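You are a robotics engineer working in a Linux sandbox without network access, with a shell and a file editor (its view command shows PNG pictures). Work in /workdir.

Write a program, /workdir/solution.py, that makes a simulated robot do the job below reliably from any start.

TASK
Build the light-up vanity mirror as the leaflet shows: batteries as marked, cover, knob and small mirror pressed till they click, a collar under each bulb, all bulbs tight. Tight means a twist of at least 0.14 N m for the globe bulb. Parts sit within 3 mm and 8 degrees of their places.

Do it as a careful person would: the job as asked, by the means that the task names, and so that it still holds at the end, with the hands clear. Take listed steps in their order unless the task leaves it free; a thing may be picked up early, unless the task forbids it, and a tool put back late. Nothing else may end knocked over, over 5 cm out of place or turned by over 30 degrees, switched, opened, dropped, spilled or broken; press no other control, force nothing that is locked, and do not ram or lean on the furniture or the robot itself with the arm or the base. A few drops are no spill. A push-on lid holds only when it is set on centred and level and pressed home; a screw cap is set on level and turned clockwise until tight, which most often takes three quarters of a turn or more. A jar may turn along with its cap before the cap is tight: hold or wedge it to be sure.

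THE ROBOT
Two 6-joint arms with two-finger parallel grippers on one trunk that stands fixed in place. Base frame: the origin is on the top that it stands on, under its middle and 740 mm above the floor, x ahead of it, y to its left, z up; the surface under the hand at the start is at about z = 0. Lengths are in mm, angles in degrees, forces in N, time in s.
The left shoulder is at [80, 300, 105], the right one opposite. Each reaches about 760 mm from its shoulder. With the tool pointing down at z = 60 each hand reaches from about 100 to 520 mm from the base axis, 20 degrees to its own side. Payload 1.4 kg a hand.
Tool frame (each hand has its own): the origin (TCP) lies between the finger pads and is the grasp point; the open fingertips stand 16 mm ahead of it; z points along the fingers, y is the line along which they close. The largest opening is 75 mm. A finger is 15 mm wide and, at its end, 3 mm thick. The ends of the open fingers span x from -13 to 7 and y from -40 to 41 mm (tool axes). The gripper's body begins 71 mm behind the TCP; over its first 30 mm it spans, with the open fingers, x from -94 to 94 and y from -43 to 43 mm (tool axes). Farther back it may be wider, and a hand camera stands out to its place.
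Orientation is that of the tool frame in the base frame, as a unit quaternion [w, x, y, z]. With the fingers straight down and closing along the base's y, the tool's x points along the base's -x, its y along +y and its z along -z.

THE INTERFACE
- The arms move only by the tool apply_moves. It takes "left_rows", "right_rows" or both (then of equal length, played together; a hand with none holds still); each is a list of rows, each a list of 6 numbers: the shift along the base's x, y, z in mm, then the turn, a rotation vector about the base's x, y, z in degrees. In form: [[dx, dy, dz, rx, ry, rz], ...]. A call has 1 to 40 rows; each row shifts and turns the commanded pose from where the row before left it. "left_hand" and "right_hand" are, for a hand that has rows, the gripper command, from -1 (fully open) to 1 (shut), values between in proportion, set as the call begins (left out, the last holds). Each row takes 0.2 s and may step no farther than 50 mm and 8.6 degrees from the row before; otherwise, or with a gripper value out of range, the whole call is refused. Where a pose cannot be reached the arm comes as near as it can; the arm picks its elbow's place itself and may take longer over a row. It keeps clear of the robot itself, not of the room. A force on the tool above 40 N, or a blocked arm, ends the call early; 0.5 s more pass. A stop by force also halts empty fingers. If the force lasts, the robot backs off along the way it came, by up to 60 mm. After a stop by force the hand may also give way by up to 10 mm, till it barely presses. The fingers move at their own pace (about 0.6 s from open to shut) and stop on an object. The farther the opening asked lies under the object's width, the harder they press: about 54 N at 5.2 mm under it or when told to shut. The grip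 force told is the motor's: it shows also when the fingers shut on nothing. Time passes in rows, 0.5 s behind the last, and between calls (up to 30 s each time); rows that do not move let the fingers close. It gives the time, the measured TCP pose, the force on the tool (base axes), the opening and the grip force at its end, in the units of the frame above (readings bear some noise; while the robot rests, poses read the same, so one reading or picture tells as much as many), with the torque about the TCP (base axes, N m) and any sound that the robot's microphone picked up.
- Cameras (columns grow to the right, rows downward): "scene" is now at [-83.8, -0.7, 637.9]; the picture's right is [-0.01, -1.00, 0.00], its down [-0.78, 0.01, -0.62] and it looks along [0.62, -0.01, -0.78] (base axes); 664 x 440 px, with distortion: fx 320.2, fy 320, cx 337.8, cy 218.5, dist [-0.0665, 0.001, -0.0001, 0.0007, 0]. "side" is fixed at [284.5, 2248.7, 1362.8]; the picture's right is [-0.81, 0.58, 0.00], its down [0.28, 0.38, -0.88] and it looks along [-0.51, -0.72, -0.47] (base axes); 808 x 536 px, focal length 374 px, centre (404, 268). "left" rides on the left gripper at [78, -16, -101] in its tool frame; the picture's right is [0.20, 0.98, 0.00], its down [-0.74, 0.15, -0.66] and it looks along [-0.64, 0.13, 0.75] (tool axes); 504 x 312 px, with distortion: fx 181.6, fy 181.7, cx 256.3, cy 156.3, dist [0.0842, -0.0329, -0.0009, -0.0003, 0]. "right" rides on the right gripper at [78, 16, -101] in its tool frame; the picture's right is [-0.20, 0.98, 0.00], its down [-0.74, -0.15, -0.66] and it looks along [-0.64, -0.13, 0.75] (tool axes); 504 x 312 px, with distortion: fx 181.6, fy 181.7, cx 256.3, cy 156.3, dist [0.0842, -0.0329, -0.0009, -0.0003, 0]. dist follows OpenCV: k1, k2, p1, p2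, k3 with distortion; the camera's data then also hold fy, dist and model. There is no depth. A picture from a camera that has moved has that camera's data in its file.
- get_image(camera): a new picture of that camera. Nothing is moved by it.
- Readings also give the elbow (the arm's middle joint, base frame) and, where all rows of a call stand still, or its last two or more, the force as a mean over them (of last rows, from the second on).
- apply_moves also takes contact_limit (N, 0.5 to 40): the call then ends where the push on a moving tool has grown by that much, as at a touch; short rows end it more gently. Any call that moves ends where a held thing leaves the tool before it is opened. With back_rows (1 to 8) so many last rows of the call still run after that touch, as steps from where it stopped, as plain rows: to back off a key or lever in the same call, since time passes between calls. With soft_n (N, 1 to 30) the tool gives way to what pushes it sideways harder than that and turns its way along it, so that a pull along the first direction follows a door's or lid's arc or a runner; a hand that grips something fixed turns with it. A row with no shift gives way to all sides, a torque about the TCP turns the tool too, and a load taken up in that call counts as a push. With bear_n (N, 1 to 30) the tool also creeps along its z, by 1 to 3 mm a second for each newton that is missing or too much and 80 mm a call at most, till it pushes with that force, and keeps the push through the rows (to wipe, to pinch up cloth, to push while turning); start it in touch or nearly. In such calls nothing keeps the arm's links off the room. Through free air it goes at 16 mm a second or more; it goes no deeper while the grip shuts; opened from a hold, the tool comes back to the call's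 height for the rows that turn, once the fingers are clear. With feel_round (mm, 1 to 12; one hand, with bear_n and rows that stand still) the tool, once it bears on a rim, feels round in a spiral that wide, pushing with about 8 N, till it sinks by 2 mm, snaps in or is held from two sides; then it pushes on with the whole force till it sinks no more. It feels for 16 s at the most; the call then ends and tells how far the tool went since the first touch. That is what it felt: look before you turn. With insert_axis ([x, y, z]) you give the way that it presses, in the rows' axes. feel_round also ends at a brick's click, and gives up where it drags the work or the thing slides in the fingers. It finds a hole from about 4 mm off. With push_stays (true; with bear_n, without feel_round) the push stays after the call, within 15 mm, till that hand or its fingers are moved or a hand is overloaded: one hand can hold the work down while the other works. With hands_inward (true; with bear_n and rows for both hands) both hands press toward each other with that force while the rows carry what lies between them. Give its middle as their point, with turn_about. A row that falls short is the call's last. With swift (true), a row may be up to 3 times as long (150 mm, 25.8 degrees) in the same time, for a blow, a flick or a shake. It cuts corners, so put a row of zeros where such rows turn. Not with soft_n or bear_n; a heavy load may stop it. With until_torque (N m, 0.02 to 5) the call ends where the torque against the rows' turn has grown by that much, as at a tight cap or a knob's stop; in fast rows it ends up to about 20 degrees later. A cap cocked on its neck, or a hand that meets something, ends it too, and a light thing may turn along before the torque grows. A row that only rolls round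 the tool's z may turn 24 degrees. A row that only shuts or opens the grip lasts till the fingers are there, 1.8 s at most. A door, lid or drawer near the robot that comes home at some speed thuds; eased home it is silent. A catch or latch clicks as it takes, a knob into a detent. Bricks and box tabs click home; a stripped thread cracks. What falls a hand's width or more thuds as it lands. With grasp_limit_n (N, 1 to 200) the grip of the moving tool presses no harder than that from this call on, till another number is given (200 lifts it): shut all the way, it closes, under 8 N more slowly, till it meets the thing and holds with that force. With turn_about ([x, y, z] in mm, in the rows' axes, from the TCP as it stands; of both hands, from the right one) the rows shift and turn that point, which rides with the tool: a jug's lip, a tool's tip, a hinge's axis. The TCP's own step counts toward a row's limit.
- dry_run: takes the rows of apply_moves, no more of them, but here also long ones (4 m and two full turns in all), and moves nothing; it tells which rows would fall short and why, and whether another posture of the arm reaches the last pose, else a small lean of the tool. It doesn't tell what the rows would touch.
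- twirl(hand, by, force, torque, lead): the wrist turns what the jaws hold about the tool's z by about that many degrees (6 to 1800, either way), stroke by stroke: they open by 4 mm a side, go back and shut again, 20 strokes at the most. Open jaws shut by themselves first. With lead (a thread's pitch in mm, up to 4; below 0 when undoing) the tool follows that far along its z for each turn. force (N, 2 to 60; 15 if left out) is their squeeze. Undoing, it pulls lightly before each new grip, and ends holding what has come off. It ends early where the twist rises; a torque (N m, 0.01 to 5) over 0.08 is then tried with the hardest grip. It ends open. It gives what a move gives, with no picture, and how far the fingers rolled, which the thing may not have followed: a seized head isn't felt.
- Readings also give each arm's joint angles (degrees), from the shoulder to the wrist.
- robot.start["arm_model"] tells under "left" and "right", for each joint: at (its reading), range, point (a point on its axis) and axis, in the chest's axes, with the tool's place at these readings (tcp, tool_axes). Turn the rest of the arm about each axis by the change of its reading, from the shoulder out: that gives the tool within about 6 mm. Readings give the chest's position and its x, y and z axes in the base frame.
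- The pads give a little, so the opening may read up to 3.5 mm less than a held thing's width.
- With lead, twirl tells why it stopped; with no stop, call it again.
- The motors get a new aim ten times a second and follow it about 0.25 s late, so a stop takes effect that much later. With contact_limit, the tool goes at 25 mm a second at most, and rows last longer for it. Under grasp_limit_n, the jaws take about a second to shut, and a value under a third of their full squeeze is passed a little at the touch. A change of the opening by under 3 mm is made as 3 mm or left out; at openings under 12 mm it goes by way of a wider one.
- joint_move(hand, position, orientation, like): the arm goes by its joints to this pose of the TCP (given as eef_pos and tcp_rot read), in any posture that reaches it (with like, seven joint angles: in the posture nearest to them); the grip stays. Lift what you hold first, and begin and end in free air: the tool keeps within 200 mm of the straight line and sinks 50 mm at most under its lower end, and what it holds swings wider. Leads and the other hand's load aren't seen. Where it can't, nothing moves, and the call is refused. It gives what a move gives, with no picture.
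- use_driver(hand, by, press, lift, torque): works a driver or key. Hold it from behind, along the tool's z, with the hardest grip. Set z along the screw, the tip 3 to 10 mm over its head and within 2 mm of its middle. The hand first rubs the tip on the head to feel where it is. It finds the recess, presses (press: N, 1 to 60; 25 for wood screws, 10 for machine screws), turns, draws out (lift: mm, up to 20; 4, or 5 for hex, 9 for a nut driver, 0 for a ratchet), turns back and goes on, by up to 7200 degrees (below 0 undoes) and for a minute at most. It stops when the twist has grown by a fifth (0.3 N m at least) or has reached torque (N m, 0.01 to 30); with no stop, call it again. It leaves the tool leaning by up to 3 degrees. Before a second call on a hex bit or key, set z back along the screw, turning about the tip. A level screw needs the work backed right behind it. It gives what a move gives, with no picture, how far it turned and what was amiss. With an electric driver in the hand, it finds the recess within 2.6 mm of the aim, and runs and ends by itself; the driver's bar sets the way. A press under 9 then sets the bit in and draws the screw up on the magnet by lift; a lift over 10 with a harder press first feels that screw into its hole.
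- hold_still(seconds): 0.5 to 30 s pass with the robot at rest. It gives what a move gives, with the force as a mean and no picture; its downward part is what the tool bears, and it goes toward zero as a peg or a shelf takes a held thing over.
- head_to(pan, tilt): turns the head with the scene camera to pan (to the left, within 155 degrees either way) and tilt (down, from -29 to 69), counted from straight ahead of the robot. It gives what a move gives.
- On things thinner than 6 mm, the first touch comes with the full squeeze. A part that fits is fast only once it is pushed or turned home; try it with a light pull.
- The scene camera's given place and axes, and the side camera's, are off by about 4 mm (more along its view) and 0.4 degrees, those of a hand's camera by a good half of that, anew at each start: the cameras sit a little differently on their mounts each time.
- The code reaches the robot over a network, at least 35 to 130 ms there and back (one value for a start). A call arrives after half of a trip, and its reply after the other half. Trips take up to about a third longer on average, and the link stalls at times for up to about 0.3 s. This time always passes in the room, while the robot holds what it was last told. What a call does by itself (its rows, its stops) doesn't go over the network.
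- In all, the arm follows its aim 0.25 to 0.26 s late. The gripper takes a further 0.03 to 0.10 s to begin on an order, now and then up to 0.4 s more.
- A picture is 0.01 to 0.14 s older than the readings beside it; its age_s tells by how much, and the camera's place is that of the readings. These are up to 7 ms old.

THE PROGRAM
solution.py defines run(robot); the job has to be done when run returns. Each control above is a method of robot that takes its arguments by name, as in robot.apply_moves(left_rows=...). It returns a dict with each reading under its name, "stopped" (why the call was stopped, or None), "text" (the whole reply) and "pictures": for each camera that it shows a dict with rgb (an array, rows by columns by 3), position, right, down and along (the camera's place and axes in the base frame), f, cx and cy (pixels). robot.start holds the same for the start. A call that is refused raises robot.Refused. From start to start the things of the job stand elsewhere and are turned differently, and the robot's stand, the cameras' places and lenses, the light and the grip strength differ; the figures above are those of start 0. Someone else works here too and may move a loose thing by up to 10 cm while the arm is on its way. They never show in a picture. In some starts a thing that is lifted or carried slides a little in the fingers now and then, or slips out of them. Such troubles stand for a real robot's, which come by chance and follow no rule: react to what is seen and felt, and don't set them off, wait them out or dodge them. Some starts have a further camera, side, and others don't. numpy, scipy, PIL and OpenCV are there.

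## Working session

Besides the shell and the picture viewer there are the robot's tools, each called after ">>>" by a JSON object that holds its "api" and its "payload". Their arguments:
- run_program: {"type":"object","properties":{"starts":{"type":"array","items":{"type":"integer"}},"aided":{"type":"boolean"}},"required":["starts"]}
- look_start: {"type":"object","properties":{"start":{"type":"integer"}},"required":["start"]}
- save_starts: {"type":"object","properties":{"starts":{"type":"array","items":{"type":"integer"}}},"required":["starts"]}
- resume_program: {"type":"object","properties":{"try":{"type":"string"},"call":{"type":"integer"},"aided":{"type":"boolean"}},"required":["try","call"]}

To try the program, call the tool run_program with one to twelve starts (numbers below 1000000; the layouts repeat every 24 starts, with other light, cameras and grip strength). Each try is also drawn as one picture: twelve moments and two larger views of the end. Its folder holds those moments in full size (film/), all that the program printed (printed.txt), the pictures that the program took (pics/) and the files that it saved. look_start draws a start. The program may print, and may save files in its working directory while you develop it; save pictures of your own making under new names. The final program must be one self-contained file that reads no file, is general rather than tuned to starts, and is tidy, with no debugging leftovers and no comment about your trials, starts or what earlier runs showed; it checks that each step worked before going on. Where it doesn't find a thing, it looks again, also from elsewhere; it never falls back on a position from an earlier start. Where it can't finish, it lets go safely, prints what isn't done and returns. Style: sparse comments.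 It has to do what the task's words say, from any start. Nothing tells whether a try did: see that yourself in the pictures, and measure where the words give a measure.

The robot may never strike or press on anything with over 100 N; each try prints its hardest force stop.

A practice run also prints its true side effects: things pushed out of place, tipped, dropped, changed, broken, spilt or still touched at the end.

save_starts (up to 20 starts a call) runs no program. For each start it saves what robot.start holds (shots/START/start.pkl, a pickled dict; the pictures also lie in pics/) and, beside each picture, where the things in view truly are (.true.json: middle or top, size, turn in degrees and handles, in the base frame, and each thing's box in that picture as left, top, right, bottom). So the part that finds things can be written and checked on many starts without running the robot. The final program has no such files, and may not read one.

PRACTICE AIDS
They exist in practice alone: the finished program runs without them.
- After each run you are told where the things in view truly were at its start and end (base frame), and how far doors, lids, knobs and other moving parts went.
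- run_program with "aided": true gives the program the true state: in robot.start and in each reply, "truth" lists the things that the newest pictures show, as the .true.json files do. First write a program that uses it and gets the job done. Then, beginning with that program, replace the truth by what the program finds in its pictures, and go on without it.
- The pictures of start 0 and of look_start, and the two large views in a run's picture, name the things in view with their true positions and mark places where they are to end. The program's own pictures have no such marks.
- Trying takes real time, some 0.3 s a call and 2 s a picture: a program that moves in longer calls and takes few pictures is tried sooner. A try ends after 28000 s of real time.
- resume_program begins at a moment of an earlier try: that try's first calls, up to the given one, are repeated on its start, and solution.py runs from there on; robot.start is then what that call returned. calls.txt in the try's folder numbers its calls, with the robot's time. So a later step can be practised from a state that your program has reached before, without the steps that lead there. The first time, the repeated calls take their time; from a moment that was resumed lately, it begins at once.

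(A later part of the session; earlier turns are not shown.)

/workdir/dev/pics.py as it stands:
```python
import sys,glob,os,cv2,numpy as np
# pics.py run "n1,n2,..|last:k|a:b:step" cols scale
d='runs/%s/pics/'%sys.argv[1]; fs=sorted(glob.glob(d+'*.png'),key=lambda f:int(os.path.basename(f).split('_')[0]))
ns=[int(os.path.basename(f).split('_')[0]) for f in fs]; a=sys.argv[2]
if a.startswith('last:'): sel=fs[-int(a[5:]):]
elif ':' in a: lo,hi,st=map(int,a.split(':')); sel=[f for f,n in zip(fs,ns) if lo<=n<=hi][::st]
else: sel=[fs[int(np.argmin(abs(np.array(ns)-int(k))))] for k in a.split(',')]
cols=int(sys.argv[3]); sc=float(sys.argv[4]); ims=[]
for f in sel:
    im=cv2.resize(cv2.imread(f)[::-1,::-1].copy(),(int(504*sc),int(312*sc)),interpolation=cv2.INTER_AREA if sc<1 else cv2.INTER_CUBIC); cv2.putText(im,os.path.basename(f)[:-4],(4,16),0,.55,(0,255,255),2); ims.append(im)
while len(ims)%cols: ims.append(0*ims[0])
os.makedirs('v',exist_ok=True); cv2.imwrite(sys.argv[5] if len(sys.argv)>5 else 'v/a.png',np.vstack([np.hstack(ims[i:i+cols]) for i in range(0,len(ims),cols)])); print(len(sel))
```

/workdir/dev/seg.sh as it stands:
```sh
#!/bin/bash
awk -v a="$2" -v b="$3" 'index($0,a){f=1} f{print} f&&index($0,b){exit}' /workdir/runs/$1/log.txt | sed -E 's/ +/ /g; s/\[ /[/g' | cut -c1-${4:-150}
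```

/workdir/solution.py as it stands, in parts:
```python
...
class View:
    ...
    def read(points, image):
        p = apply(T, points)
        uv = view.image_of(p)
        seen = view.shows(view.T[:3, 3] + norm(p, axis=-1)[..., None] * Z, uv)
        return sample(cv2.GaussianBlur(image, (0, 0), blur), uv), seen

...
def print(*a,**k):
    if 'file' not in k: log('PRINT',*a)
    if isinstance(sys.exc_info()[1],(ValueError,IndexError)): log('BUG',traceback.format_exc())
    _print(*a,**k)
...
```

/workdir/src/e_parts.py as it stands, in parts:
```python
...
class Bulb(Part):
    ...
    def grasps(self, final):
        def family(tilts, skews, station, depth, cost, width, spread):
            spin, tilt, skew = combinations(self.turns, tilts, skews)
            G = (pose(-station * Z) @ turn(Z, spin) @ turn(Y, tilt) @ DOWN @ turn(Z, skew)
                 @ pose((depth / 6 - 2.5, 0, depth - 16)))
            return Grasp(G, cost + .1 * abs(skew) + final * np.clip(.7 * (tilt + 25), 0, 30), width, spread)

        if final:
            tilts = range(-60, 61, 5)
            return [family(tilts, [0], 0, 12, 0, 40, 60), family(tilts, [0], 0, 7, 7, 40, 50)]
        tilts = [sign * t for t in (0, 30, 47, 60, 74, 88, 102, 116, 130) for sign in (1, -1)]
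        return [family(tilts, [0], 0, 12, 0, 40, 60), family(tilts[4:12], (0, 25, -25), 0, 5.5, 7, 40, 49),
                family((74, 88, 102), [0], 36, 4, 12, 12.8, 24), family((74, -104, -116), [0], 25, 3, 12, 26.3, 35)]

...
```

```bash
cd /workdir; for s in 94 72 88 53; do echo "=== $s"; grep -v -E '^    (peck|go)|^  resync' runs/039_start$s/log.txt | sed -E 's/ \[\[.*//; s/ +/ /g' | cut -c1-200; done
```

```text
=== 94
SCAN 808 call 64 col88(-95,-317,17) col84(56,-319,17) cov81(40,374,20) col80(-10,-317,17) sma79(190,-414,15) bul76(141,245,29) bul74(207,-287,29) bat73(37,-452,9) bul71(66,280,29) bat69(-19,-392,14) k
ONLY 4 [ -46. -452. 12.]
== seat 4 knob call 64 clock 161.5 frame [344.1 175.9 1.1]
PLAN knob right cost 10 spread 46 tilts 1 0 [ -45.5 -453.4 9.8 -2.1 1.4] -> [-100. -115. 39.] 0s call 64
 spot 69 0.76 [ -44.7 -453.1 12.8] t14 true [-46, -452, 12] y-92 t20
 spot 71 0.61 [ -44. -449.9 8.3] t1 true [-46, -452, 12] y-92 t20
 shut 25.5 z 20.6 [-0.8 -1.3 1.7]
 weigh 76 [ -0.2 -0.7 -0.3 0.8 -29.9 0.2] 0.69 25.0
 sight 78 [-100. -113.8 70.9] lean 0.6 true [-99, -115, 72] y-15 t9 | 99/124 0.65
 sight 80 [ -99. -115.5 57.3] lean 0.5 true [-98, -116, 58] y-14 t10 | 92/109 0.69
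 sight 84 [-101.5 -114.3 41.7] lean 0.7 true [-101, -115, 43] y-15 t11 | 85/100 0.69
 press NO CLICK 6 [-100.6 -114.7 41.7 74.8 0.8]
 sight 92 [-101.3 -114.3 41.7] lean 0.9 true [-101, -115, 43] y-15 t11 | 82/101 0.69
 confirm 97 True 0.73 [-0.2 0.3 0.2] 2.5 true [-100, -115, 40] y-8 t0
 press NO CLICK 6 tips
 call 117 apply_moves {'heard': 'snap'}
 press clicked 3 tips
PRINT the mirror is built
END call 125 clock 267.8 real 417 cpu 13 MB 423
=== 72
SCAN 809 call 65 cov84(48,424,18) col81(-38,341,16) bat81(-24,-473,7) bat80(-65,-394,14) bat77(-115,-455,11) col75(-144,329,17) col74(-96,-318,16) bul73(147,-318,29) bul72(137,259,29) kno72(39,-394,16
ONLY 13 [ 105. -447. 21.]
== seat 13 bulb call 65 clock 161.3 frame [354.1 73.1 0.8]
RELAY bulb right cost 42 spread 60 tilts 12 0 [ 96.5 -458.1 21.1 -126.4 85.7] -> [-220. -179.5 20. ] 9s call 65
 spot 70 0.57 [ 105.3 -448.4 18. ] t75 true [105, -447, 21] y-100 t93
 spot 72 0.60 [ 104.7 -448.3 20.5] t85 true [105, -447, 21] y-100 t93
 shut 39.0 z 27.1 [-0.4 -1. 1.5]
 weigh 77 [-1.4 0.1 2.3 0.1 -8.4 -0.3] 0.52 39.0
 weigh 79 [-1.9 -0.7 2.4 -0.3 -7.3 -2.3] 0.52 39.0
PLAN bulb right cost 30 spread 60 tilts 24 50 [-219.8 -179.7 20. 37.9 73.5] -> [ 97. -138. 78.] 1s call 84
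 spot 89 0.76 [-226.3 -172.7 16.3] t73 true [-225, -173, 16] y-169 t74
 spot 91 0.70 [-225.6 -172.2 17.1] t73 true [-225, -173, 16] y-169 t74
 shut 39.3 z 23.4 [-0.7 0.7 0.2]
 weigh 96 [-0.5 -0.4 0.1 -0.3 -1.1 0. ] 0.71 38.7
 sight 98 [ 96.3 -138.8 100.4] lean 3.2 true [95, -141, 100] y-98 t2 | 78/151 0.42
 sight 100 [ 95.9 -139.7 88.6] lean 1.8 true [95, -141, 88] y-98 t5 | 64/134 0.50
 sight 118 [ 98.4 -135.5 75. ] lean 0.7 true [98, -137, 75] y-98 t5 | 49/107 0.49
 confirm 123 True 0.44 [ 1.4 1.6 -1. ] 2.3 true [97, -138, 73] y-98 t0
PRINT the mirror is built
END call 128 clock 281.5 real 405 cpu 26 MB 426
=== 88
SCAN 806 call 71 bat87(27,-427,15) kno84(-61,-456,7) col83(-90,-288,18) bat76(-63,-393,15) col76(56,-332,17) col75(132,345,16) bat74(-123,-435,14) sma74(199,-415,16) bul74(-12,-200,29) col73(-9,-318,1
ONLY 13 [ -24. -198. 25.]
== seat 13 bulb call 71 clock 175.8 frame [326.8 70.1 0.2]
RELAY bulb right cost 72 spread 49 tilts 33 15 [ -11.6 -200.4 28.9 -11.6 73.6] -> [-220.1 -139.8 20. ] 7s call 71
 spot 76 0.81 [ -23.7 -199.2 24.3] t73 true [-24, -198, 25] y168 t74
 spot 78 0.76 [ -23.8 -198.6 24.9] t73 true [-24, -198, 25] y168 t74
 shut 38.9 z 38.4 [-1. 0.8 2.2]
 weigh 83 [-0.6 -0.3 1. -0.1 1.9 0.7] 0.56 38.9
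 weigh 85 [-1.5 -0.8 1.4 -0.3 4.3 3.2] 0.47 38.9
PLAN bulb right cost 31 spread 60 tilts 18 55 [-220.1 -139.6 20. 123.5 73.5] -> [ 97. -138. 78.] 0s call 90
 spot 94 0.62 [-226.9 -151.6 16.4] t73 true [-226, -152, 16] y-53 t74
 spot 96 0.74 [-227.1 -151.5 16.4] t73 true [-226, -152, 16] y-53 t74
 shut 39.2 z 23.1 [ 0. -0.7 -0.4]
 weigh 101 [-0.7 -0.3 0.1 -0.1 0. 0.2] 0.65 38.9
 sight 103 [ 95.5 -138.1 101.9] lean 4.8 true [94, -140, 101] y-73 t1 | 70/134 0.57
 sight 105 [ 96.7 -139.3 89.2] lean 1.5 true [95, -141, 89] y-73 t6 | 77/135 0.51
 sight 123 [ 98.3 -136.4 73.8] lean 1.7 true [98, -137, 73] y-74 t0 | 46/107 0.43
 confirm 128 True 0.52 [ 0.1 -0.3 1.4] 0.8 true [98, -137, 73] y-74 t0
PRINT the mirror is built
END call 133 clock 282.5 real 389 cpu 23 MB 441
=== 53
SCAN 804 call 64 cov87(22,417,18) kno85(-96,-477,8) col77(-30,-302,17) bat76(-18,-393,15) bat75(-63,-394,14) bul74(154,-278,30) col73(74,319,17) bul70(202,-396,29) bat69(42,-491,7) sma66(59,-414,15) b
ONLY 13 [ -3. -195. 25.]
== seat 13 bulb call 64 clock 149.9 frame [330.9 19.5 -0.2]
RELAY bulb right cost 82 spread 35 tilts 33 34 [ 9.4 -195.7 28.8 -3.2 74.1] -> [-220.3 -99.7 20. ] 9s call 64
 spot 69 0.72 [ -3. -195. 24.7] t74 true [-3, -195, 25] y177 t74
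 spot 71 0.68 [ -3.6 -195.2 25.4] t74 true [-3, -195, 25] y177 t74
 shut 25.2 z 34.4 [-0.5 0.4 0.6]
 weigh 76 [-0. -0.4 0.8 0.2 1.7 0.8] 0.34 24.7
 weigh 78 [ 0.3 -0.5 1.6 0.3 3. 0.9] 0.45 24.7
PLAN bulb right cost 33 spread 60 tilts 18 55 [-220.3 -99.6 20. 30.2 73.5] -> [ 97. -138. 78.] 1s call 83
 spot 87 0.68 [-234.5 -107.3 16.9] t74 true [-234, -105, 17] y-152 t74
 spot 89 0.70 [-235. -106.5 17.3] t73 true [-234, -105, 17] y-152 t74
 shut 39.0 z 23.9 [ 1. 0.4 -0.2]
 weigh 94 [-0.3 -0.1 1.3 -0.5 0.7 0.9] 0.58 39.0
 sight 96 [ 97.6 -137. 101.7] lean 9.9 true [96, -140, 101] y-104 t0 | 75/141 0.59
 sight 98 [ 95.7 -140.3 88.2] lean 2.2 true [95, -143, 88] y-104 t10 | 63/132 0.51
 sight 114 [ 98.2 -138.3 90.5] lean 3.1 true [96, -141, 90] y-103 t9 | 70/136 0.46
 sight 125 [ 98.3 -136.1 73.8] lean 1.2 true [98, -138, 73] y-105 t0 | 43/106 0.38
 confirm 130 True 0.51 [0.3 0. 1.4] 3.1 true [98, -138, 73] y-105 t0
PRINT the mirror is built
END call 135 clock 275.0 real 428 cpu 25 MB 419
```

```bash
cd /workdir; sed -i 's/25, 3, 12, 26.3, 35)\]/25, 3, 12, 25.5, 35)]/' src/e_parts.py; grep -n "25.5, 35" src/e_parts.py; cat src/[a-z]_*.py > solution.py; awk 'length>120' solution.py; python -c "exec(open('solution.py').read()); print('ok')"; cp -r src dev/src_040
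```

```text
160:                family((74, 88, 102), [0], 36, 4, 12, 12.8, 24), family((74, -104, -116), [0], 25, 3, 12, 25.5, 35)]
ok
```

>>> {"api": "run_program", "payload": {"starts": [73,75,76,80]}}

```text
start 73: the program ran to its end; ended at 2143 s after 1064 calls; force stops 0; side effects: none; picture: runs/040_start73/film.png
truly, at the start (base frame, mm): bulb collar middle [16.0, 468.0, 9.0], turned -47.0 degrees; bulb collar middle [438.0, 544.0, 17.0], turned 162.0 degrees; bulb collar middle [362.0, 542.0, 17.0], turned -117.0 degrees; bulb collar middle [200.0, -98.0, 17.0], turned -90.0 degrees; bulb collar middle [285.0, -98.0, 17.0], turned -90.0 degrees; bulb collar middle [134.0, 13.0, 14.0], turned 98.0 degrees; globe bulb middle [198.0, 560.0, 25.0], turned 177.0 degrees; globe bulb middle [238.0, 419.0, 25.0], turned 1.0 degrees; globe bulb middle [413.0, 420.0, 24.0], turned -27.0 degrees; globe bulb middle [389.0, -101.0, 25.0], turned -96.0 degrees; globe bulb middle [267.0, 22.0, 24.0], turned 145.0 degrees; globe bulb middle [469.0, -96.0, 25.0], turned 28.0 degrees; battery middle [237.0, -276.0, 7.0], turned -2.0 degrees; battery middle [312.0, -258.0, 7.0], turned 157.0 degrees; battery middle [187.0, -191.0, 16.0], turned 100.0 degrees; battery cover middle [285.0, 613.0, 18.0], turned 0.0 degrees
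truly, at the end (base frame, mm): bulb collar middle [391.0, 359.0, 39.0], turned 90.0 degrees; bulb collar middle [249.0, 358.0, 39.0], turned -2.0 degrees; bulb collar middle [392.0, 83.0, 39.0], turned -85.0 degrees; bulb collar middle [321.0, 83.0, 39.0], turned -60.0 degrees; bulb collar middle [250.0, 82.0, 39.0], turned -80.0 degrees; bulb collar middle [320.0, 358.0, 39.0], turned 85.0 degrees; globe bulb middle [391.0, 359.0, 65.0], turned 120.0 degrees; globe bulb middle [249.0, 358.0, 65.0], turned 147.0 degrees; globe bulb middle [250.0, 82.0, 65.0], turned 154.0 degrees; globe bulb middle [392.0, 83.0, 65.0], turned -93.0 degrees; globe bulb middle [321.0, 83.0, 65.0], turned 176.0 degrees; globe bulb middle [320.0, 359.0, 65.0], turned 103.0 degrees; battery cover middle [195.0, 252.0, 40.0], turned -90.0 degrees; dimmer knob middle [195.0, 105.0, 39.0], turned -74.0 degrees; magnifying mirror middle [273.0, 159.0, 40.0], turned -109.0 degrees; pink pyjama shorts middle [326.0, -384.0, 34.0], its own corners (two of the hem, then the upper outer ends) [[336.0, -338.0, 1.0], [207.0, -347.0, 1.0], [208.0, -451.0, 5.0], [356.0, -477.0, 2.0]], the middle of its top edge [250.0, -404.0, 1.0], 18% lying open
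the mirror is built

start 75: the program ran to its end; ended at 2439 s after 1231 calls; force stops 0; side effects: none; picture: runs/040_start75/film.png
truly, at the start (base frame, mm): bulb collar middle [345.0, 519.0, 15.0], turned -89.0 degrees; bulb collar middle [325.0, 442.0, 17.0], turned 176.0 degrees; bulb collar middle [250.0, -248.0, 17.0], turned -90.0 degrees; bulb collar middle [321.0, -216.0, 17.0], turned -48.0 degrees; bulb collar middle [420.0, -248.0, 17.0], turned -90.0 degrees; globe bulb middle [178.0, 447.0, 17.0], turned 77.0 degrees; globe bulb middle [335.0, 310.0, 44.0], turned -90.0 degrees; globe bulb middle [494.0, 379.0, 25.0], turned -177.0 degrees; globe bulb middle [250.0, -170.0, 44.0], turned -90.0 degrees; globe bulb middle [155.0, -185.0, 16.0], turned -122.0 degrees; globe bulb middle [477.0, -177.0, 25.0], turned 63.0 degrees; battery middle [235.0, -323.0, 15.0], turned -90.0 degrees; battery middle [360.0, -322.0, 15.0], turned -100.0 degrees; battery middle [328.0, -407.0, 7.0], turned 38.0 degrees; battery cover middle [488.0, 457.0, 18.0], turned -3.0 degrees; dimmer knob middle [263.0, -384.0, 8.0], turned 172.0 degrees
truly, at the end (base frame, mm): bulb collar middle [371.0, 208.0, 39.0], turned -162.0 degrees; bulb collar middle [300.0, -69.0, 39.0], turned 32.0 degrees; bulb collar middle [442.0, 208.0, 39.0], turned 43.0 degrees; bulb collar middle [370.0, -68.0, 39.0], turned 1.0 degrees; bulb collar middle [300.0, 207.0, 39.0], turned 132.0 degrees; bulb collar middle [441.0, -68.0, 39.0], turned -28.0 degrees; globe bulb middle [300.0, 208.0, 65.0], turned 141.0 degrees; globe bulb middle [442.0, 208.0, 65.0], turned -163.0 degrees; globe bulb middle [371.0, 208.0, 65.0], turned 114.0 degrees; globe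 bulb middle [442.0, -68.0, 65.0], turned -43.0 degrees; globe bulb middle [300.0, -68.0, 65.0], turned -74.0 degrees; globe bulb middle [371.0, -68.0, 65.0], turned -118.0 degrees; battery cover middle [245.0, 102.0, 40.0], turned -89.0 degrees; dimmer knob middle [245.0, -45.0, 39.0], turned -126.0 degrees; magnifying mirror middle [323.0, 8.0, 40.0], turned 162.0 degrees; pink pyjama shorts middle [376.0, -534.0, 34.0], its own corners (two of the hem, then the upper outer ends) [[386.0, -488.0, 1.0], [257.0, -497.0, 1.0], [258.0, -601.0, 5.0], [406.0, -627.0, 2.0]], the middle of its top edge [300.0, -554.0, 1.0], 18% lying open
trying again: the collar lies otherwise
trying again: the collar lies otherwise
trying again: the bulb lies otherwise
trying again: the bulb is not home
trying again: the bulb is not home
the mirror is built

start 76: the program ran to its end; ended at 1954 s after 1004 calls; force stops 0; side effects: none; picture: runs/040_start76/film.png
truly, at the start (base frame, mm): bulb collar middle [438.0, 431.0, 17.0], turned -116.0 degrees; bulb collar middle [367.0, 425.0, 17.0], turned 153.0 degrees; bulb collar middle [465.0, -199.0, 17.0], turned 74.0 degrees; globe bulb middle [103.0, 483.0, 17.0], turned 138.0 degrees; globe bulb middle [285.0, 360.0, 44.0], turned -90.0 degrees; globe bulb middle [370.0, 360.0, 44.0], turned -90.0 degrees; globe bulb middle [470.0, -300.0, 25.0], turned -88.0 degrees; battery middle [315.0, -150.0, 15.0], turned 171.0 degrees; battery middle [313.0, -260.0, 15.0], turned 48.0 degrees; battery cover middle [345.0, 535.0, 18.0], turned -13.0 degrees; dimmer knob middle [299.0, -352.0, 8.0], turned -157.0 degrees; magnifying mirror middle [381.0, -331.0, 13.0], turned 7.0 degrees; craft board middle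 [400.0, 120.0, 15.0], turned -90.0 degrees; pink pyjama shorts middle [326.0, -484.0, 34.0], its own corners (two of the hem, then the upper outer ends) [[336.0, -438.0, 1.0], [207.0, -447.0, 1.0], [208.0, -551.0, 5.0], [356.0, -577.0, 2.0]], the middle of its top edge [250.0, -504.0, 1.0], 18% lying open; mirror frame middle [295.0, 120.0, 29.0], turned -90.0 degrees; leaflet middle [544.0, 120.0, 141.0], turned -90.0 degrees
truly, at the end (base frame, mm): bulb collar middle [392.0, 258.0, 39.0], turned -82.0 degrees; bulb collar middle [250.0, 258.0, 39.0], turned -177.0 degrees; bulb collar middle [321.0, 258.0, 39.0], turned 49.0 degrees; bulb collar middle [249.0, -17.0, 39.0], turned 41.0 degrees; bulb collar middle [320.0, -18.0, 39.0], turned 132.0 degrees; globe bulb middle [250.0, 258.0, 65.0], turned 13.0 degrees; globe bulb middle [392.0, 257.0, 65.0], turned 180.0 degrees; globe bulb middle [321.0, 258.0, 65.0], turned 13.0 degrees; globe bulb middle [320.0, -18.0, 65.0], turned -103.0 degrees; battery cover middle [195.0, 153.0, 40.0], turned -90.0 degrees; dimmer knob middle [194.0, 6.0, 39.0], turned 158.0 degrees; magnifying mirror middle [272.0, 58.0, 40.0], turned -7.0 degrees; pink pyjama shorts middle [326.0, -484.0, 34.0], its own corners (two of the hem, then the upper outer ends) [[336.0, -438.0, 1.0], [207.0, -447.0, 1.0], [208.0, -551.0, 5.0], [356.0, -577.0, 2.0]], the middle of its top edge [250.0, -504.0, 1.0], 18% lying open; mirror frame middle [294.0, 120.0, 29.0], turned -90.0 degrees; folded shorts middle [293.0, 412.0, -121.0], turned -91.0 degrees; craft board middle [400.0, 120.0, 15.0], turned -90.0 degrees
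trying again: no hold on the battery
the mirror is built

start 80: the program ran to its end; ended at 2052 s after 1012 calls; force stops 0; side effects: none; picture: runs/040_start80/film.png
truly, at the start (base frame, mm): bulb collar middle [34.0, 482.0, 9.0], turned 4.0 degrees; bulb collar middle [431.0, 487.0, 17.0], turned 80.0 degrees; bulb collar middle [265.0, 558.0, 17.0], turned 166.0 degrees; bulb collar middle [200.0, -98.0, 17.0], turned -90.0 degrees; bulb collar middle [285.0, -98.0, 17.0], turned -90.0 degrees; bulb collar middle [495.0, -121.0, 17.0], turned -28.0 degrees; globe bulb middle [204.0, 501.0, 25.0], turned -6.0 degrees; globe bulb middle [285.0, 460.0, 44.0], turned -90.0 degrees; globe bulb middle [431.0, 601.0, 25.0], turned -163.0 degrees; globe bulb middle [155.0, -21.0, 25.0], turned 118.0 degrees; globe bulb middle [285.0, -20.0, 44.0], turned -90.0 degrees; globe bulb middle [367.0, -72.0, 25.0], turned -30.0 degrees; battery middle [187.0, -194.0, 16.0], turned 102.0 degrees; battery middle [191.0, -285.0, 7.0], turned -174.0 degrees; battery middle [325.0, -157.0, 15.0], turned -127.0 degrees; battery cover middle [285.0, 613.0, 18.0], turned 0.0 degrees
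truly, at the end (base frame, mm): bulb collar middle [391.0, 83.0, 39.0], turned -58.0 degrees; bulb collar middle [321.0, 358.0, 39.0], turned -9.0 degrees; bulb collar middle [392.0, 358.0, 39.0], turned 15.0 degrees; bulb collar middle [320.0, 83.0, 39.0], turned -30.0 degrees; bulb collar middle [249.0, 358.0, 39.0], turned 14.0 degrees; bulb collar middle [249.0, 82.0, 39.0], turned -16.0 degrees; globe bulb middle [250.0, 358.0, 65.0], turned 121.0 degrees; globe bulb middle [392.0, 358.0, 65.0], turned 150.0 degrees; globe bulb middle [321.0, 358.0, 65.0], turned 117.0 degrees; globe bulb middle [250.0, 82.0, 65.0], turned -123.0 degrees; globe bulb middle [392.0, 82.0, 65.0], turned -60.0 degrees; globe bulb middle [321.0, 82.0, 65.0], turned -114.0 degrees; battery cover middle [195.0, 252.0, 40.0], turned -90.0 degrees; dimmer knob middle [195.0, 105.0, 39.0], turned -83.0 degrees; magnifying mirror middle [273.0, 158.0, 40.0], turned 162.0 degrees; pink pyjama shorts middle [326.0, -384.0, 34.0], its own corners (two of the hem, then the upper outer ends) [[336.0, -338.0, 1.0], [207.0, -347.0, 1.0], [208.0, -451.0, 5.0], [356.0, -477.0, 2.0]], the middle of its top edge [250.0, -404.0, 1.0], 18% lying open
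trying again: the collar lies otherwise
the mirror is built
```

```bash
cd /workdir; cmp solution.py runs/040_start75/solution.py && echo same; for s in 75 76; do echo; echo $s; ls runs/040_start$s/pics | grep png | sed 's/.png//' | sort -n | awk -F_ '$1>480{printf "%s%s ",$1,substr($2,1,1)}'; done
```

```text
same

75
488l 490l 495l 497l 499l 507l 512l 516l 518l 523l 525l 527l 535l 540l 544l 546l 551l 553l 555l 562l 568l 572l 575l 580l 586l 591l 596l 601l 607l 625r 628r 633r 635r 637r 641r 646r 650r 653r 658r 664r 669r 674r 679r 685r 690r 695r 714l 720l 724l 726l 731l 733l 742l 744l 749l 752l 754l 758l 763l 767l 770l 775l 780l 786l 791l 796l 801l 890l 891l 895l 912r 914r 919r 921r 930r 932r 937r 940r 942r 947r 952r 956r 959r 964r 969r 974r 979r 985r 990r 1008l 1010l 1015l 1017l 1027l 1029l 1034l 1036l 1038l 1044l 1049l 1053l 1056l 1061l 1066l 1072l 1077l 1082l 1087l 1176l 1177l 1179l 1183l 1199r 1201r 1206r 1208r 1217r 1219r 1224r 1226r 1228r 1238r 1243r 1247r 1250r 1255r 1260r 1265r 1270r 1275r 1280r 
76
484l 489r 491r 496r 498r 500r 505r 510r 515l 517l 522l 524l 526l 534l 539l 544r 546r 551r 553r 555r 559r 564r 570l 572l 577l 579l 581l 585l 590l 594l 597l 603l 608l 613l 619l 624l 629l 647l 649l 654l 656l 658l 662l 667l 672r 676r 681r 686r 691r 697r 702r 707r 712r 730r 732r 737r 739r 741r 750r 755r 760l 764l 769l 774l 779l 784l 790l 795l 813r 815r 820r 823r 825r 832r 837r 841r 844r 849r 854r 859r 865r 870r 875r 893l 896l 901l 903l 905l 909l 914l 918l 921l 926l 931l 937l 942l 947l 952l 971r 973r 978r 980r 989r 991r 996r 998r 1000r 1004r 1009r 1013r 1016r 1022r 1027r 1032r 1037r 1042r 1047r 
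```

```bash
cd /workdir; python dev/pics.py 040_start75 770,801,890,895,1056,1087,1176,1183 4 .9; python dev/pics.py 040_start76 676,712,1009,1047 2 1.3 v/b.png
```

```text
8
4
```

View /workdir/v/a.png

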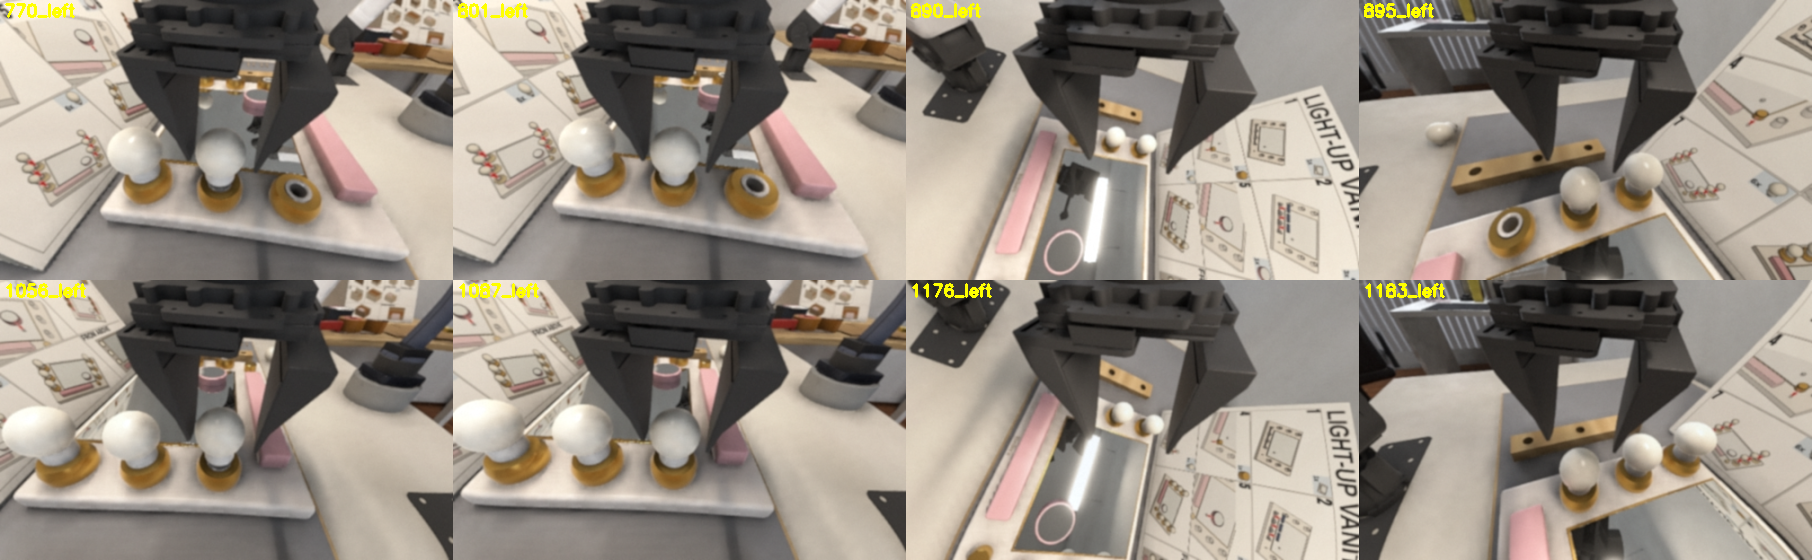

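View /workdir/v/b.png

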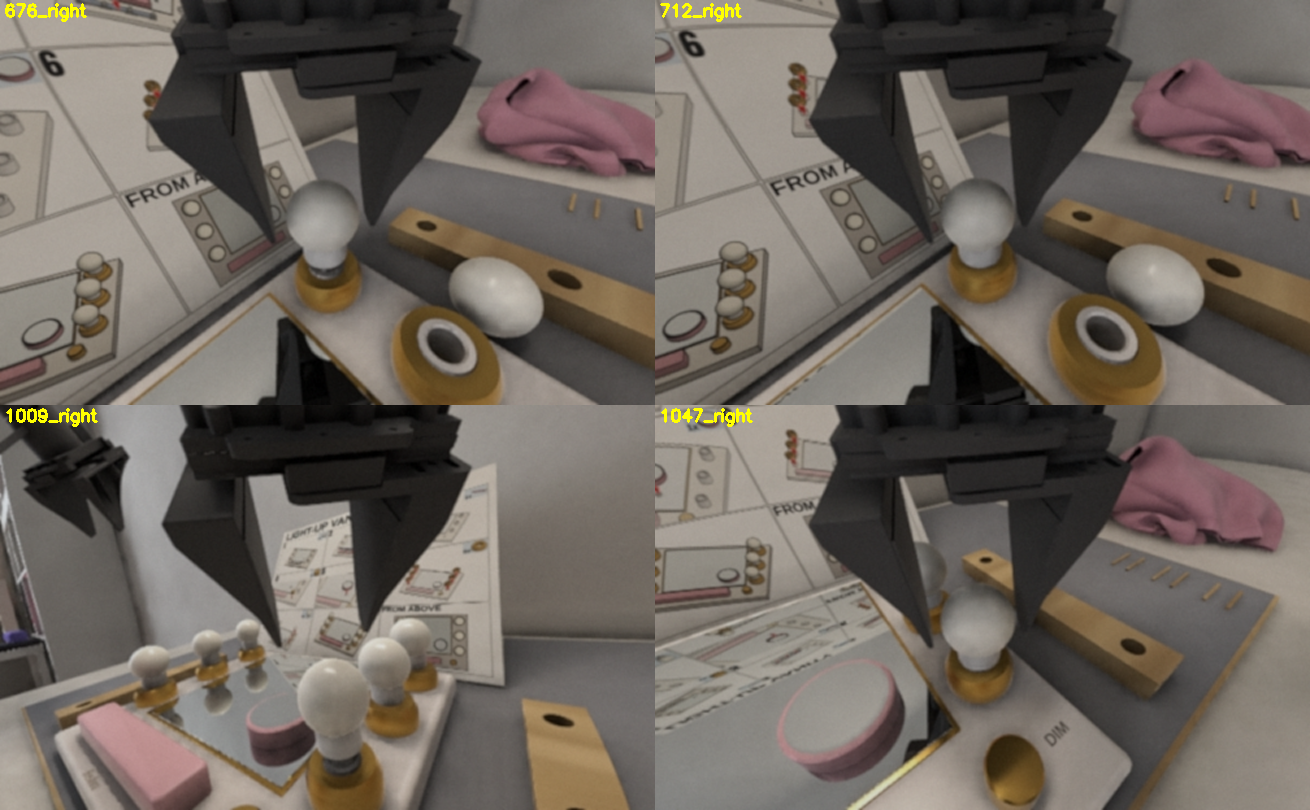

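```bash
cd /workdir && cat src/[a-z]_*.py | cmp - solution.py && echo same && wc -l solution.py && python -c "import ast;ast.parse(open('solution.py').read())" && grep -n "open(\|pickle\|truth" solution.py | head; ls
```

```text
same
2121 solution.py
dev
log.txt
pics
runs
shots
solution.py
src
start0
v
```

>>> {"api": "run_program", "payload": {"starts": [81,93,89,85]}}

```text
start 81: the program ran to its end; ended at 2356 s after 1178 calls; force stops 0; side effects: none; picture: runs/041_start81/film.png
truly, at the start (base frame, mm): bulb collar middle [181.0, 483.0, 13.0], turned 132.0 degrees; bulb collar middle [331.0, 619.0, 15.0], turned 72.0 degrees; bulb collar middle [420.0, 488.0, 17.0], turned -90.0 degrees; bulb collar middle [245.0, -121.0, 17.0], turned -77.0 degrees; bulb collar middle [347.0, -161.0, 17.0], turned 100.0 degrees; bulb collar middle [420.0, -148.0, 17.0], turned -90.0 degrees; globe bulb middle [151.0, 389.0, 17.0], turned -32.0 degrees; globe bulb middle [510.0, 455.0, 25.0], turned 92.0 degrees; globe bulb middle [498.0, 516.0, 25.0], turned 142.0 degrees; globe bulb middle [244.0, -31.0, 25.0], turned -24.0 degrees; globe bulb middle [547.0, -148.0, 25.0], turned -2.0 degrees; globe bulb middle [314.0, -26.0, 32.0], turned -168.0 degrees; battery middle [235.0, -223.0, 15.0], turned -90.0 degrees; battery middle [320.0, -105.0, 15.0], turned -14.0 degrees; battery middle [313.0, -306.0, 7.0], turned -150.0 degrees; battery cover middle [335.0, 563.0, 18.0], turned 0.0 degrees
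truly, at the end (base frame, mm): bulb collar middle [309.0, 318.0, 39.0], turned 11.0 degrees; bulb collar middle [439.0, 36.0, 39.0], turned -157.0 degrees; bulb collar middle [451.0, 312.0, 39.0], turned 72.0 degrees; bulb collar middle [380.0, 315.0, 39.0], turned -80.0 degrees; bulb collar middle [297.0, 42.0, 39.0], turned 117.0 degrees; bulb collar middle [369.0, 39.0, 39.0], turned -49.0 degrees; globe bulb middle [309.0, 318.0, 65.0], turned 137.0 degrees; globe bulb middle [451.0, 312.0, 65.0], turned 103.0 degrees; globe bulb middle [380.0, 315.0, 65.0], turned 107.0 degrees; globe bulb middle [439.0, 36.0, 65.0], turned -111.0 degrees; globe bulb middle [369.0, 39.0, 65.0], turned -116.0 degrees; globe bulb middle [298.0, 42.0, 65.0], turned -179.0 degrees; battery cover middle [250.0, 214.0, 40.0], turned -92.0 degrees; dimmer knob middle [244.0, 67.0, 39.0], turned 46.0 degrees; magnifying mirror middle [324.0, 117.0, 40.0], turned -33.0 degrees; pink pyjama shorts middle [376.0, -434.0, 34.0], its own corners (two of the hem, then the upper outer ends) [[386.0, -388.0, 1.0], [257.0, -397.0, 1.0], [258.0, -501.0, 5.0], [406.0, -527.0, 2.0]], the middle of its top edge [300.0, -454.0, 1.0], 18% lying open
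trying again: out of reach
trying again: the bulb lies otherwise
trying again: no hold on the bulb
trying again: the bulb lies otherwise
the mirror is built

start 93: the program ran to its end; ended at 2118 s after 1098 calls; force stops 0; side effects: none; picture: runs/041_start93/film.png
truly, at the start (base frame, mm): bulb collar middle [487.0, 350.0, 17.0], turned 6.0 degrees; bulb collar middle [383.0, 404.0, 17.0], turned -50.0 degrees; bulb collar middle [335.0, -248.0, 17.0], turned -90.0 degrees; bulb collar middle [422.0, -218.0, 17.0], turned 62.0 degrees; globe bulb middle [172.0, 354.0, 16.0], turned 81.0 degrees; globe bulb middle [408.0, 516.0, 21.0], turned 81.0 degrees; globe bulb middle [375.0, 267.0, 25.0], turned -168.0 degrees; globe bulb middle [335.0, -170.0, 44.0], turned -90.0 degrees; globe bulb middle [472.0, -342.0, 25.0], turned -103.0 degrees; battery middle [327.0, -323.0, 15.0], turned -90.0 degrees; battery cover middle [335.0, 463.0, 18.0], turned 0.0 degrees; dimmer knob middle [378.0, -354.0, 16.0], turned -12.0 degrees; magnifying mirror middle [504.0, -236.0, 15.0], turned 129.0 degrees; mirror frame middle [345.0, 70.0, 29.0], turned -90.0 degrees; craft board middle [450.0, 70.0, 15.0], turned -90.0 degrees; pink pyjama shorts middle [376.0, -534.0, 34.0], its own corners (two of the hem, then the upper outer ends) [[386.0, -488.0, 1.0], [257.0, -497.0, 1.0], [258.0, -601.0, 5.0], [406.0, -627.0, 2.0]], the middle of its top edge [300.0, -554.0, 1.0], 18% lying open
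truly, at the end (base frame, mm): bulb collar middle [442.0, 208.0, 39.0], turned -155.0 degrees; bulb collar middle [300.0, -69.0, 39.0], turned -30.0 degrees; bulb collar middle [371.0, -68.0, 39.0], turned -132.0 degrees; globe bulb middle [300.0, -68.0, 65.0], turned -138.0 degrees; globe bulb middle [371.0, -68.0, 65.0], turned -116.0 degrees; battery cover middle [245.0, 102.0, 40.0], turned -90.0 degrees; dimmer knob middle [245.0, -45.0, 39.0], turned 34.0 degrees; magnifying mirror middle [323.0, 8.0, 40.0], turned 174.0 degrees; pink pyjama shorts middle [376.0, -534.0, 34.0], its own corners (two of the hem, then the upper outer ends) [[386.0, -488.0, 1.0], [257.0, -497.0, 1.0], [258.0, -601.0, 5.0], [406.0, -627.0, 2.0]], the middle of its top edge [300.0, -554.0, 1.0], 18% lying open; mirror frame middle [345.0, 70.0, 29.0], turned -90.0 degrees
the mirror is built

start 89: the program ran to its end; ended at 2118 s after 1098 calls; force stops 0; side effects: none; picture: runs/041_start89/film.png
truly, at the start (base frame, mm): bulb collar middle [78.0, 566.0, 9.0], turned -155.0 degrees; bulb collar middle [286.0, 652.0, 17.0], turned 4.0 degrees; bulb collar middle [351.0, 616.0, 17.0], turned -2.0 degrees; bulb collar middle [235.0, -24.0, 17.0], turned 152.0 degrees; bulb collar middle [230.0, -162.0, 9.0], turned -102.0 degrees; bulb collar middle [403.0, -44.0, 17.0], turned 66.0 degrees; globe bulb middle [111.0, 640.0, 17.0], turned -107.0 degrees; globe bulb middle [163.0, 521.0, 24.0], turned 178.0 degrees; globe bulb middle [420.0, 631.0, 25.0], turned 67.0 degrees; globe bulb middle [162.0, 119.0, 25.0], turned -178.0 degrees; globe bulb middle [486.0, 66.0, 25.0], turned 62.0 degrees; globe bulb middle [431.0, 57.0, 25.0], turned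 4.0 degrees; battery middle [185.0, -73.0, 15.0], turned -90.0 degrees; battery middle [173.0, -143.0, 11.0], turned -80.0 degrees; battery middle [261.0, -135.0, 7.0], turned -3.0 degrees; battery cover middle [285.0, 713.0, 18.0], turned 0.0 degrees
truly, at the end (base frame, mm): bulb collar middle [391.0, 458.0, 39.0], turned 30.0 degrees; bulb collar middle [320.0, 459.0, 39.0], turned -178.0 degrees; bulb collar middle [317.0, 184.0, 39.0], turned -78.0 degrees; bulb collar middle [388.0, 182.0, 39.0], turned -92.0 degrees; bulb collar middle [246.0, 184.0, 39.0], turned 17.0 degrees; bulb collar middle [249.0, 460.0, 39.0], turned 92.0 degrees; globe bulb middle [250.0, 460.0, 65.0], turned 148.0 degrees; globe bulb middle [392.0, 459.0, 65.0], turned 146.0 degrees; globe bulb middle [247.0, 184.0, 65.0], turned -151.0 degrees; globe bulb middle [318.0, 183.0, 65.0], turned -108.0 degrees; globe bulb middle [321.0, 459.0, 65.0], turned 120.0 degrees; globe bulb middle [389.0, 183.0, 65.0], turned -174.0 degrees; battery cover middle [194.0, 355.0, 40.0], turned 90.0 degrees; dimmer knob middle [192.0, 208.0, 39.0], turned -122.0 degrees; magnifying mirror middle [271.0, 260.0, 40.0], turned 41.0 degrees; pink pyjama shorts middle [326.0, -284.0, 34.0], its own corners (two of the hem, then the upper outer ends) [[336.0, -238.0, 1.0], [207.0, -247.0, 1.0], [208.0, -351.0, 5.0], [356.0, -377.0, 2.0]], the middle of its top edge [250.0, -304.0, 1.0], 18% lying open
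trying again: out of reach
trying again: the cover is not home
trying again: the collar lies otherwise
the mirror is built

start 85: the program ran to its end; ended at 2000 s after 994 calls; force stops 0; side effects: none; picture: runs/041_start85/film.png
truly, at the start (base frame, mm): bulb collar middle [335.0, 88.0, 17.0], turned -90.0 degrees; bulb collar middle [410.0, 222.0, 14.0], turned 12.0 degrees; bulb collar middle [214.0, -520.0, 17.0], turned 103.0 degrees; globe bulb middle [486.0, 86.0, 25.0], turned 107.0 degrees; globe bulb middle [402.0, -426.0, 32.0], turned 34.0 degrees; globe bulb middle [335.0, -470.0, 44.0], turned -90.0 degrees; battery middle [215.0, -677.0, 13.0], turned 97.0 degrees; battery middle [210.0, -608.0, 15.0], turned -78.0 degrees; battery middle [372.0, -668.0, 15.0], turned -5.0 degrees; battery cover middle [411.0, 146.0, 18.0], turned 3.0 degrees; dimmer knob middle [282.0, -557.0, 16.0], turned 152.0 degrees; magnifying mirror middle [443.0, -672.0, 15.0], turned -175.0 degrees; pink pyjama shorts middle [376.0, -834.0, 34.0], its own corners (two of the hem, then the upper outer ends) [[386.0, -788.0, 1.0], [257.0, -797.0, 1.0], [258.0, -901.0, 5.0], [406.0, -927.0, 2.0]], the middle of its top edge [300.0, -854.0, 1.0], 18% lying open; mirror frame middle [345.0, -230.0, 29.0], turned -90.0 degrees
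truly, at the end (base frame, mm): bulb collar middle [440.0, -368.0, 39.0], turned 32.0 degrees; bulb collar middle [298.0, -367.0, 39.0], turned 31.0 degrees; bulb collar middle [369.0, -367.0, 39.0], turned 124.0 degrees; globe bulb middle [298.0, -368.0, 65.0], turned 156.0 degrees; globe bulb middle [440.0, -368.0, 65.0], turned -1.0 degrees; globe bulb middle [369.0, -368.0, 65.0], turned -119.0 degrees; battery cover middle [244.0, -198.0, 40.0], turned -90.0 degrees; dimmer knob middle [243.0, -345.0, 39.0], turned -134.0 degrees; magnifying mirror middle [321.0, -292.0, 40.0], turned -59.0 degrees; mirror frame middle [343.0, -230.0, 29.0], turned -90.0 degrees; craft board middle [450.0, -230.0, 15.0], turned -90.0 degrees; leaflet middle [594.0, -230.0, 141.0], turned -90.0 degrees
trying again: out of reach
the mirror is built
```

```bash
cd /workdir && cat dev/pics.py && for s in 81 93 89 85; do echo == $s; ls runs/041_start$s; ls runs/041_start$s/pics | grep png | tail -8; ls runs/041_start$s/pics | grep -c png; done
```

```text
import sys,glob,os,cv2,numpy as np
# pics.py run "n1,n2,..|last:k|a:b:step" cols scale
d='runs/%s/pics/'%sys.argv[1]; fs=sorted(glob.glob(d+'*.png'),key=lambda f:int(os.path.basename(f).split('_')[0]))
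ns=[int(os.path.basename(f).split('_')[0]) for f in fs]; a=sys.argv[2]
if a.startswith('last:'): sel=fs[-int(a[5:]):]
elif ':' in a: lo,hi,st=map(int,a.split(':')); sel=[f for f,n in zip(fs,ns) if lo<=n<=hi][::st]
else: sel=[fs[int(np.argmin(abs(np.array(ns)-int(k))))] for k in a.split(',')]
cols=int(sys.argv[3]); sc=float(sys.argv[4]); ims=[]
for f in sel:
    im=cv2.resize(cv2.imread(f)[::-1,::-1].copy(),(int(504*sc),int(312*sc)),interpolation=cv2.INTER_AREA if sc<1 else cv2.INTER_CUBIC); cv2.putText(im,os.path.basename(f)[:-4],(4,16),0,.55,(0,255,255),2); ims.append(im)
while len(ims)%cols: ims.append(0*ims[0])
os.makedirs('v',exist_ok=True); cv2.imwrite(sys.argv[5] if len(sys.argv)>5 else 'v/a.png',np.vstack([np.hstack(ims[i:i+cols]) for i in range(0,len(ims),cols)])); print(len(sel))
== 81
calls.txt
film
film.png
pics
printed.txt
solution.py
968_left.png
973_left.png
975_left.png
984_left.png
986_left.png
991_left.png
993_left.png
995_left.png
258
== 93
calls.txt
film
film.png
pics
printed.txt
solution.py
964_left.png
966_left.png
976_left.png
981_left.png
985_left.png
988_left.png
993_left.png
998_left.png
233
== 89
calls.txt
film
film.png
pics
printed.txt
solution.py
953_left.png
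958_left.png
976_left.png
978_left.png
983_left.png
985_left.png
994_left.png
996_left.png
246
== 85
calls.txt
film
film.png
pics
printed.txt
solution.py
968_left.png
970_left.png
980_right.png
982_right.png
987_right.png
990_right.png
992_right.png
996_right.png
219
```

```bash
cd /workdir && python dev/pics.py 041_start93 last:12 4 0.8 v/a.png; python dev/pics.py 041_start85 last:12 4 0.8 v/b.png
```

```text
12
12
```

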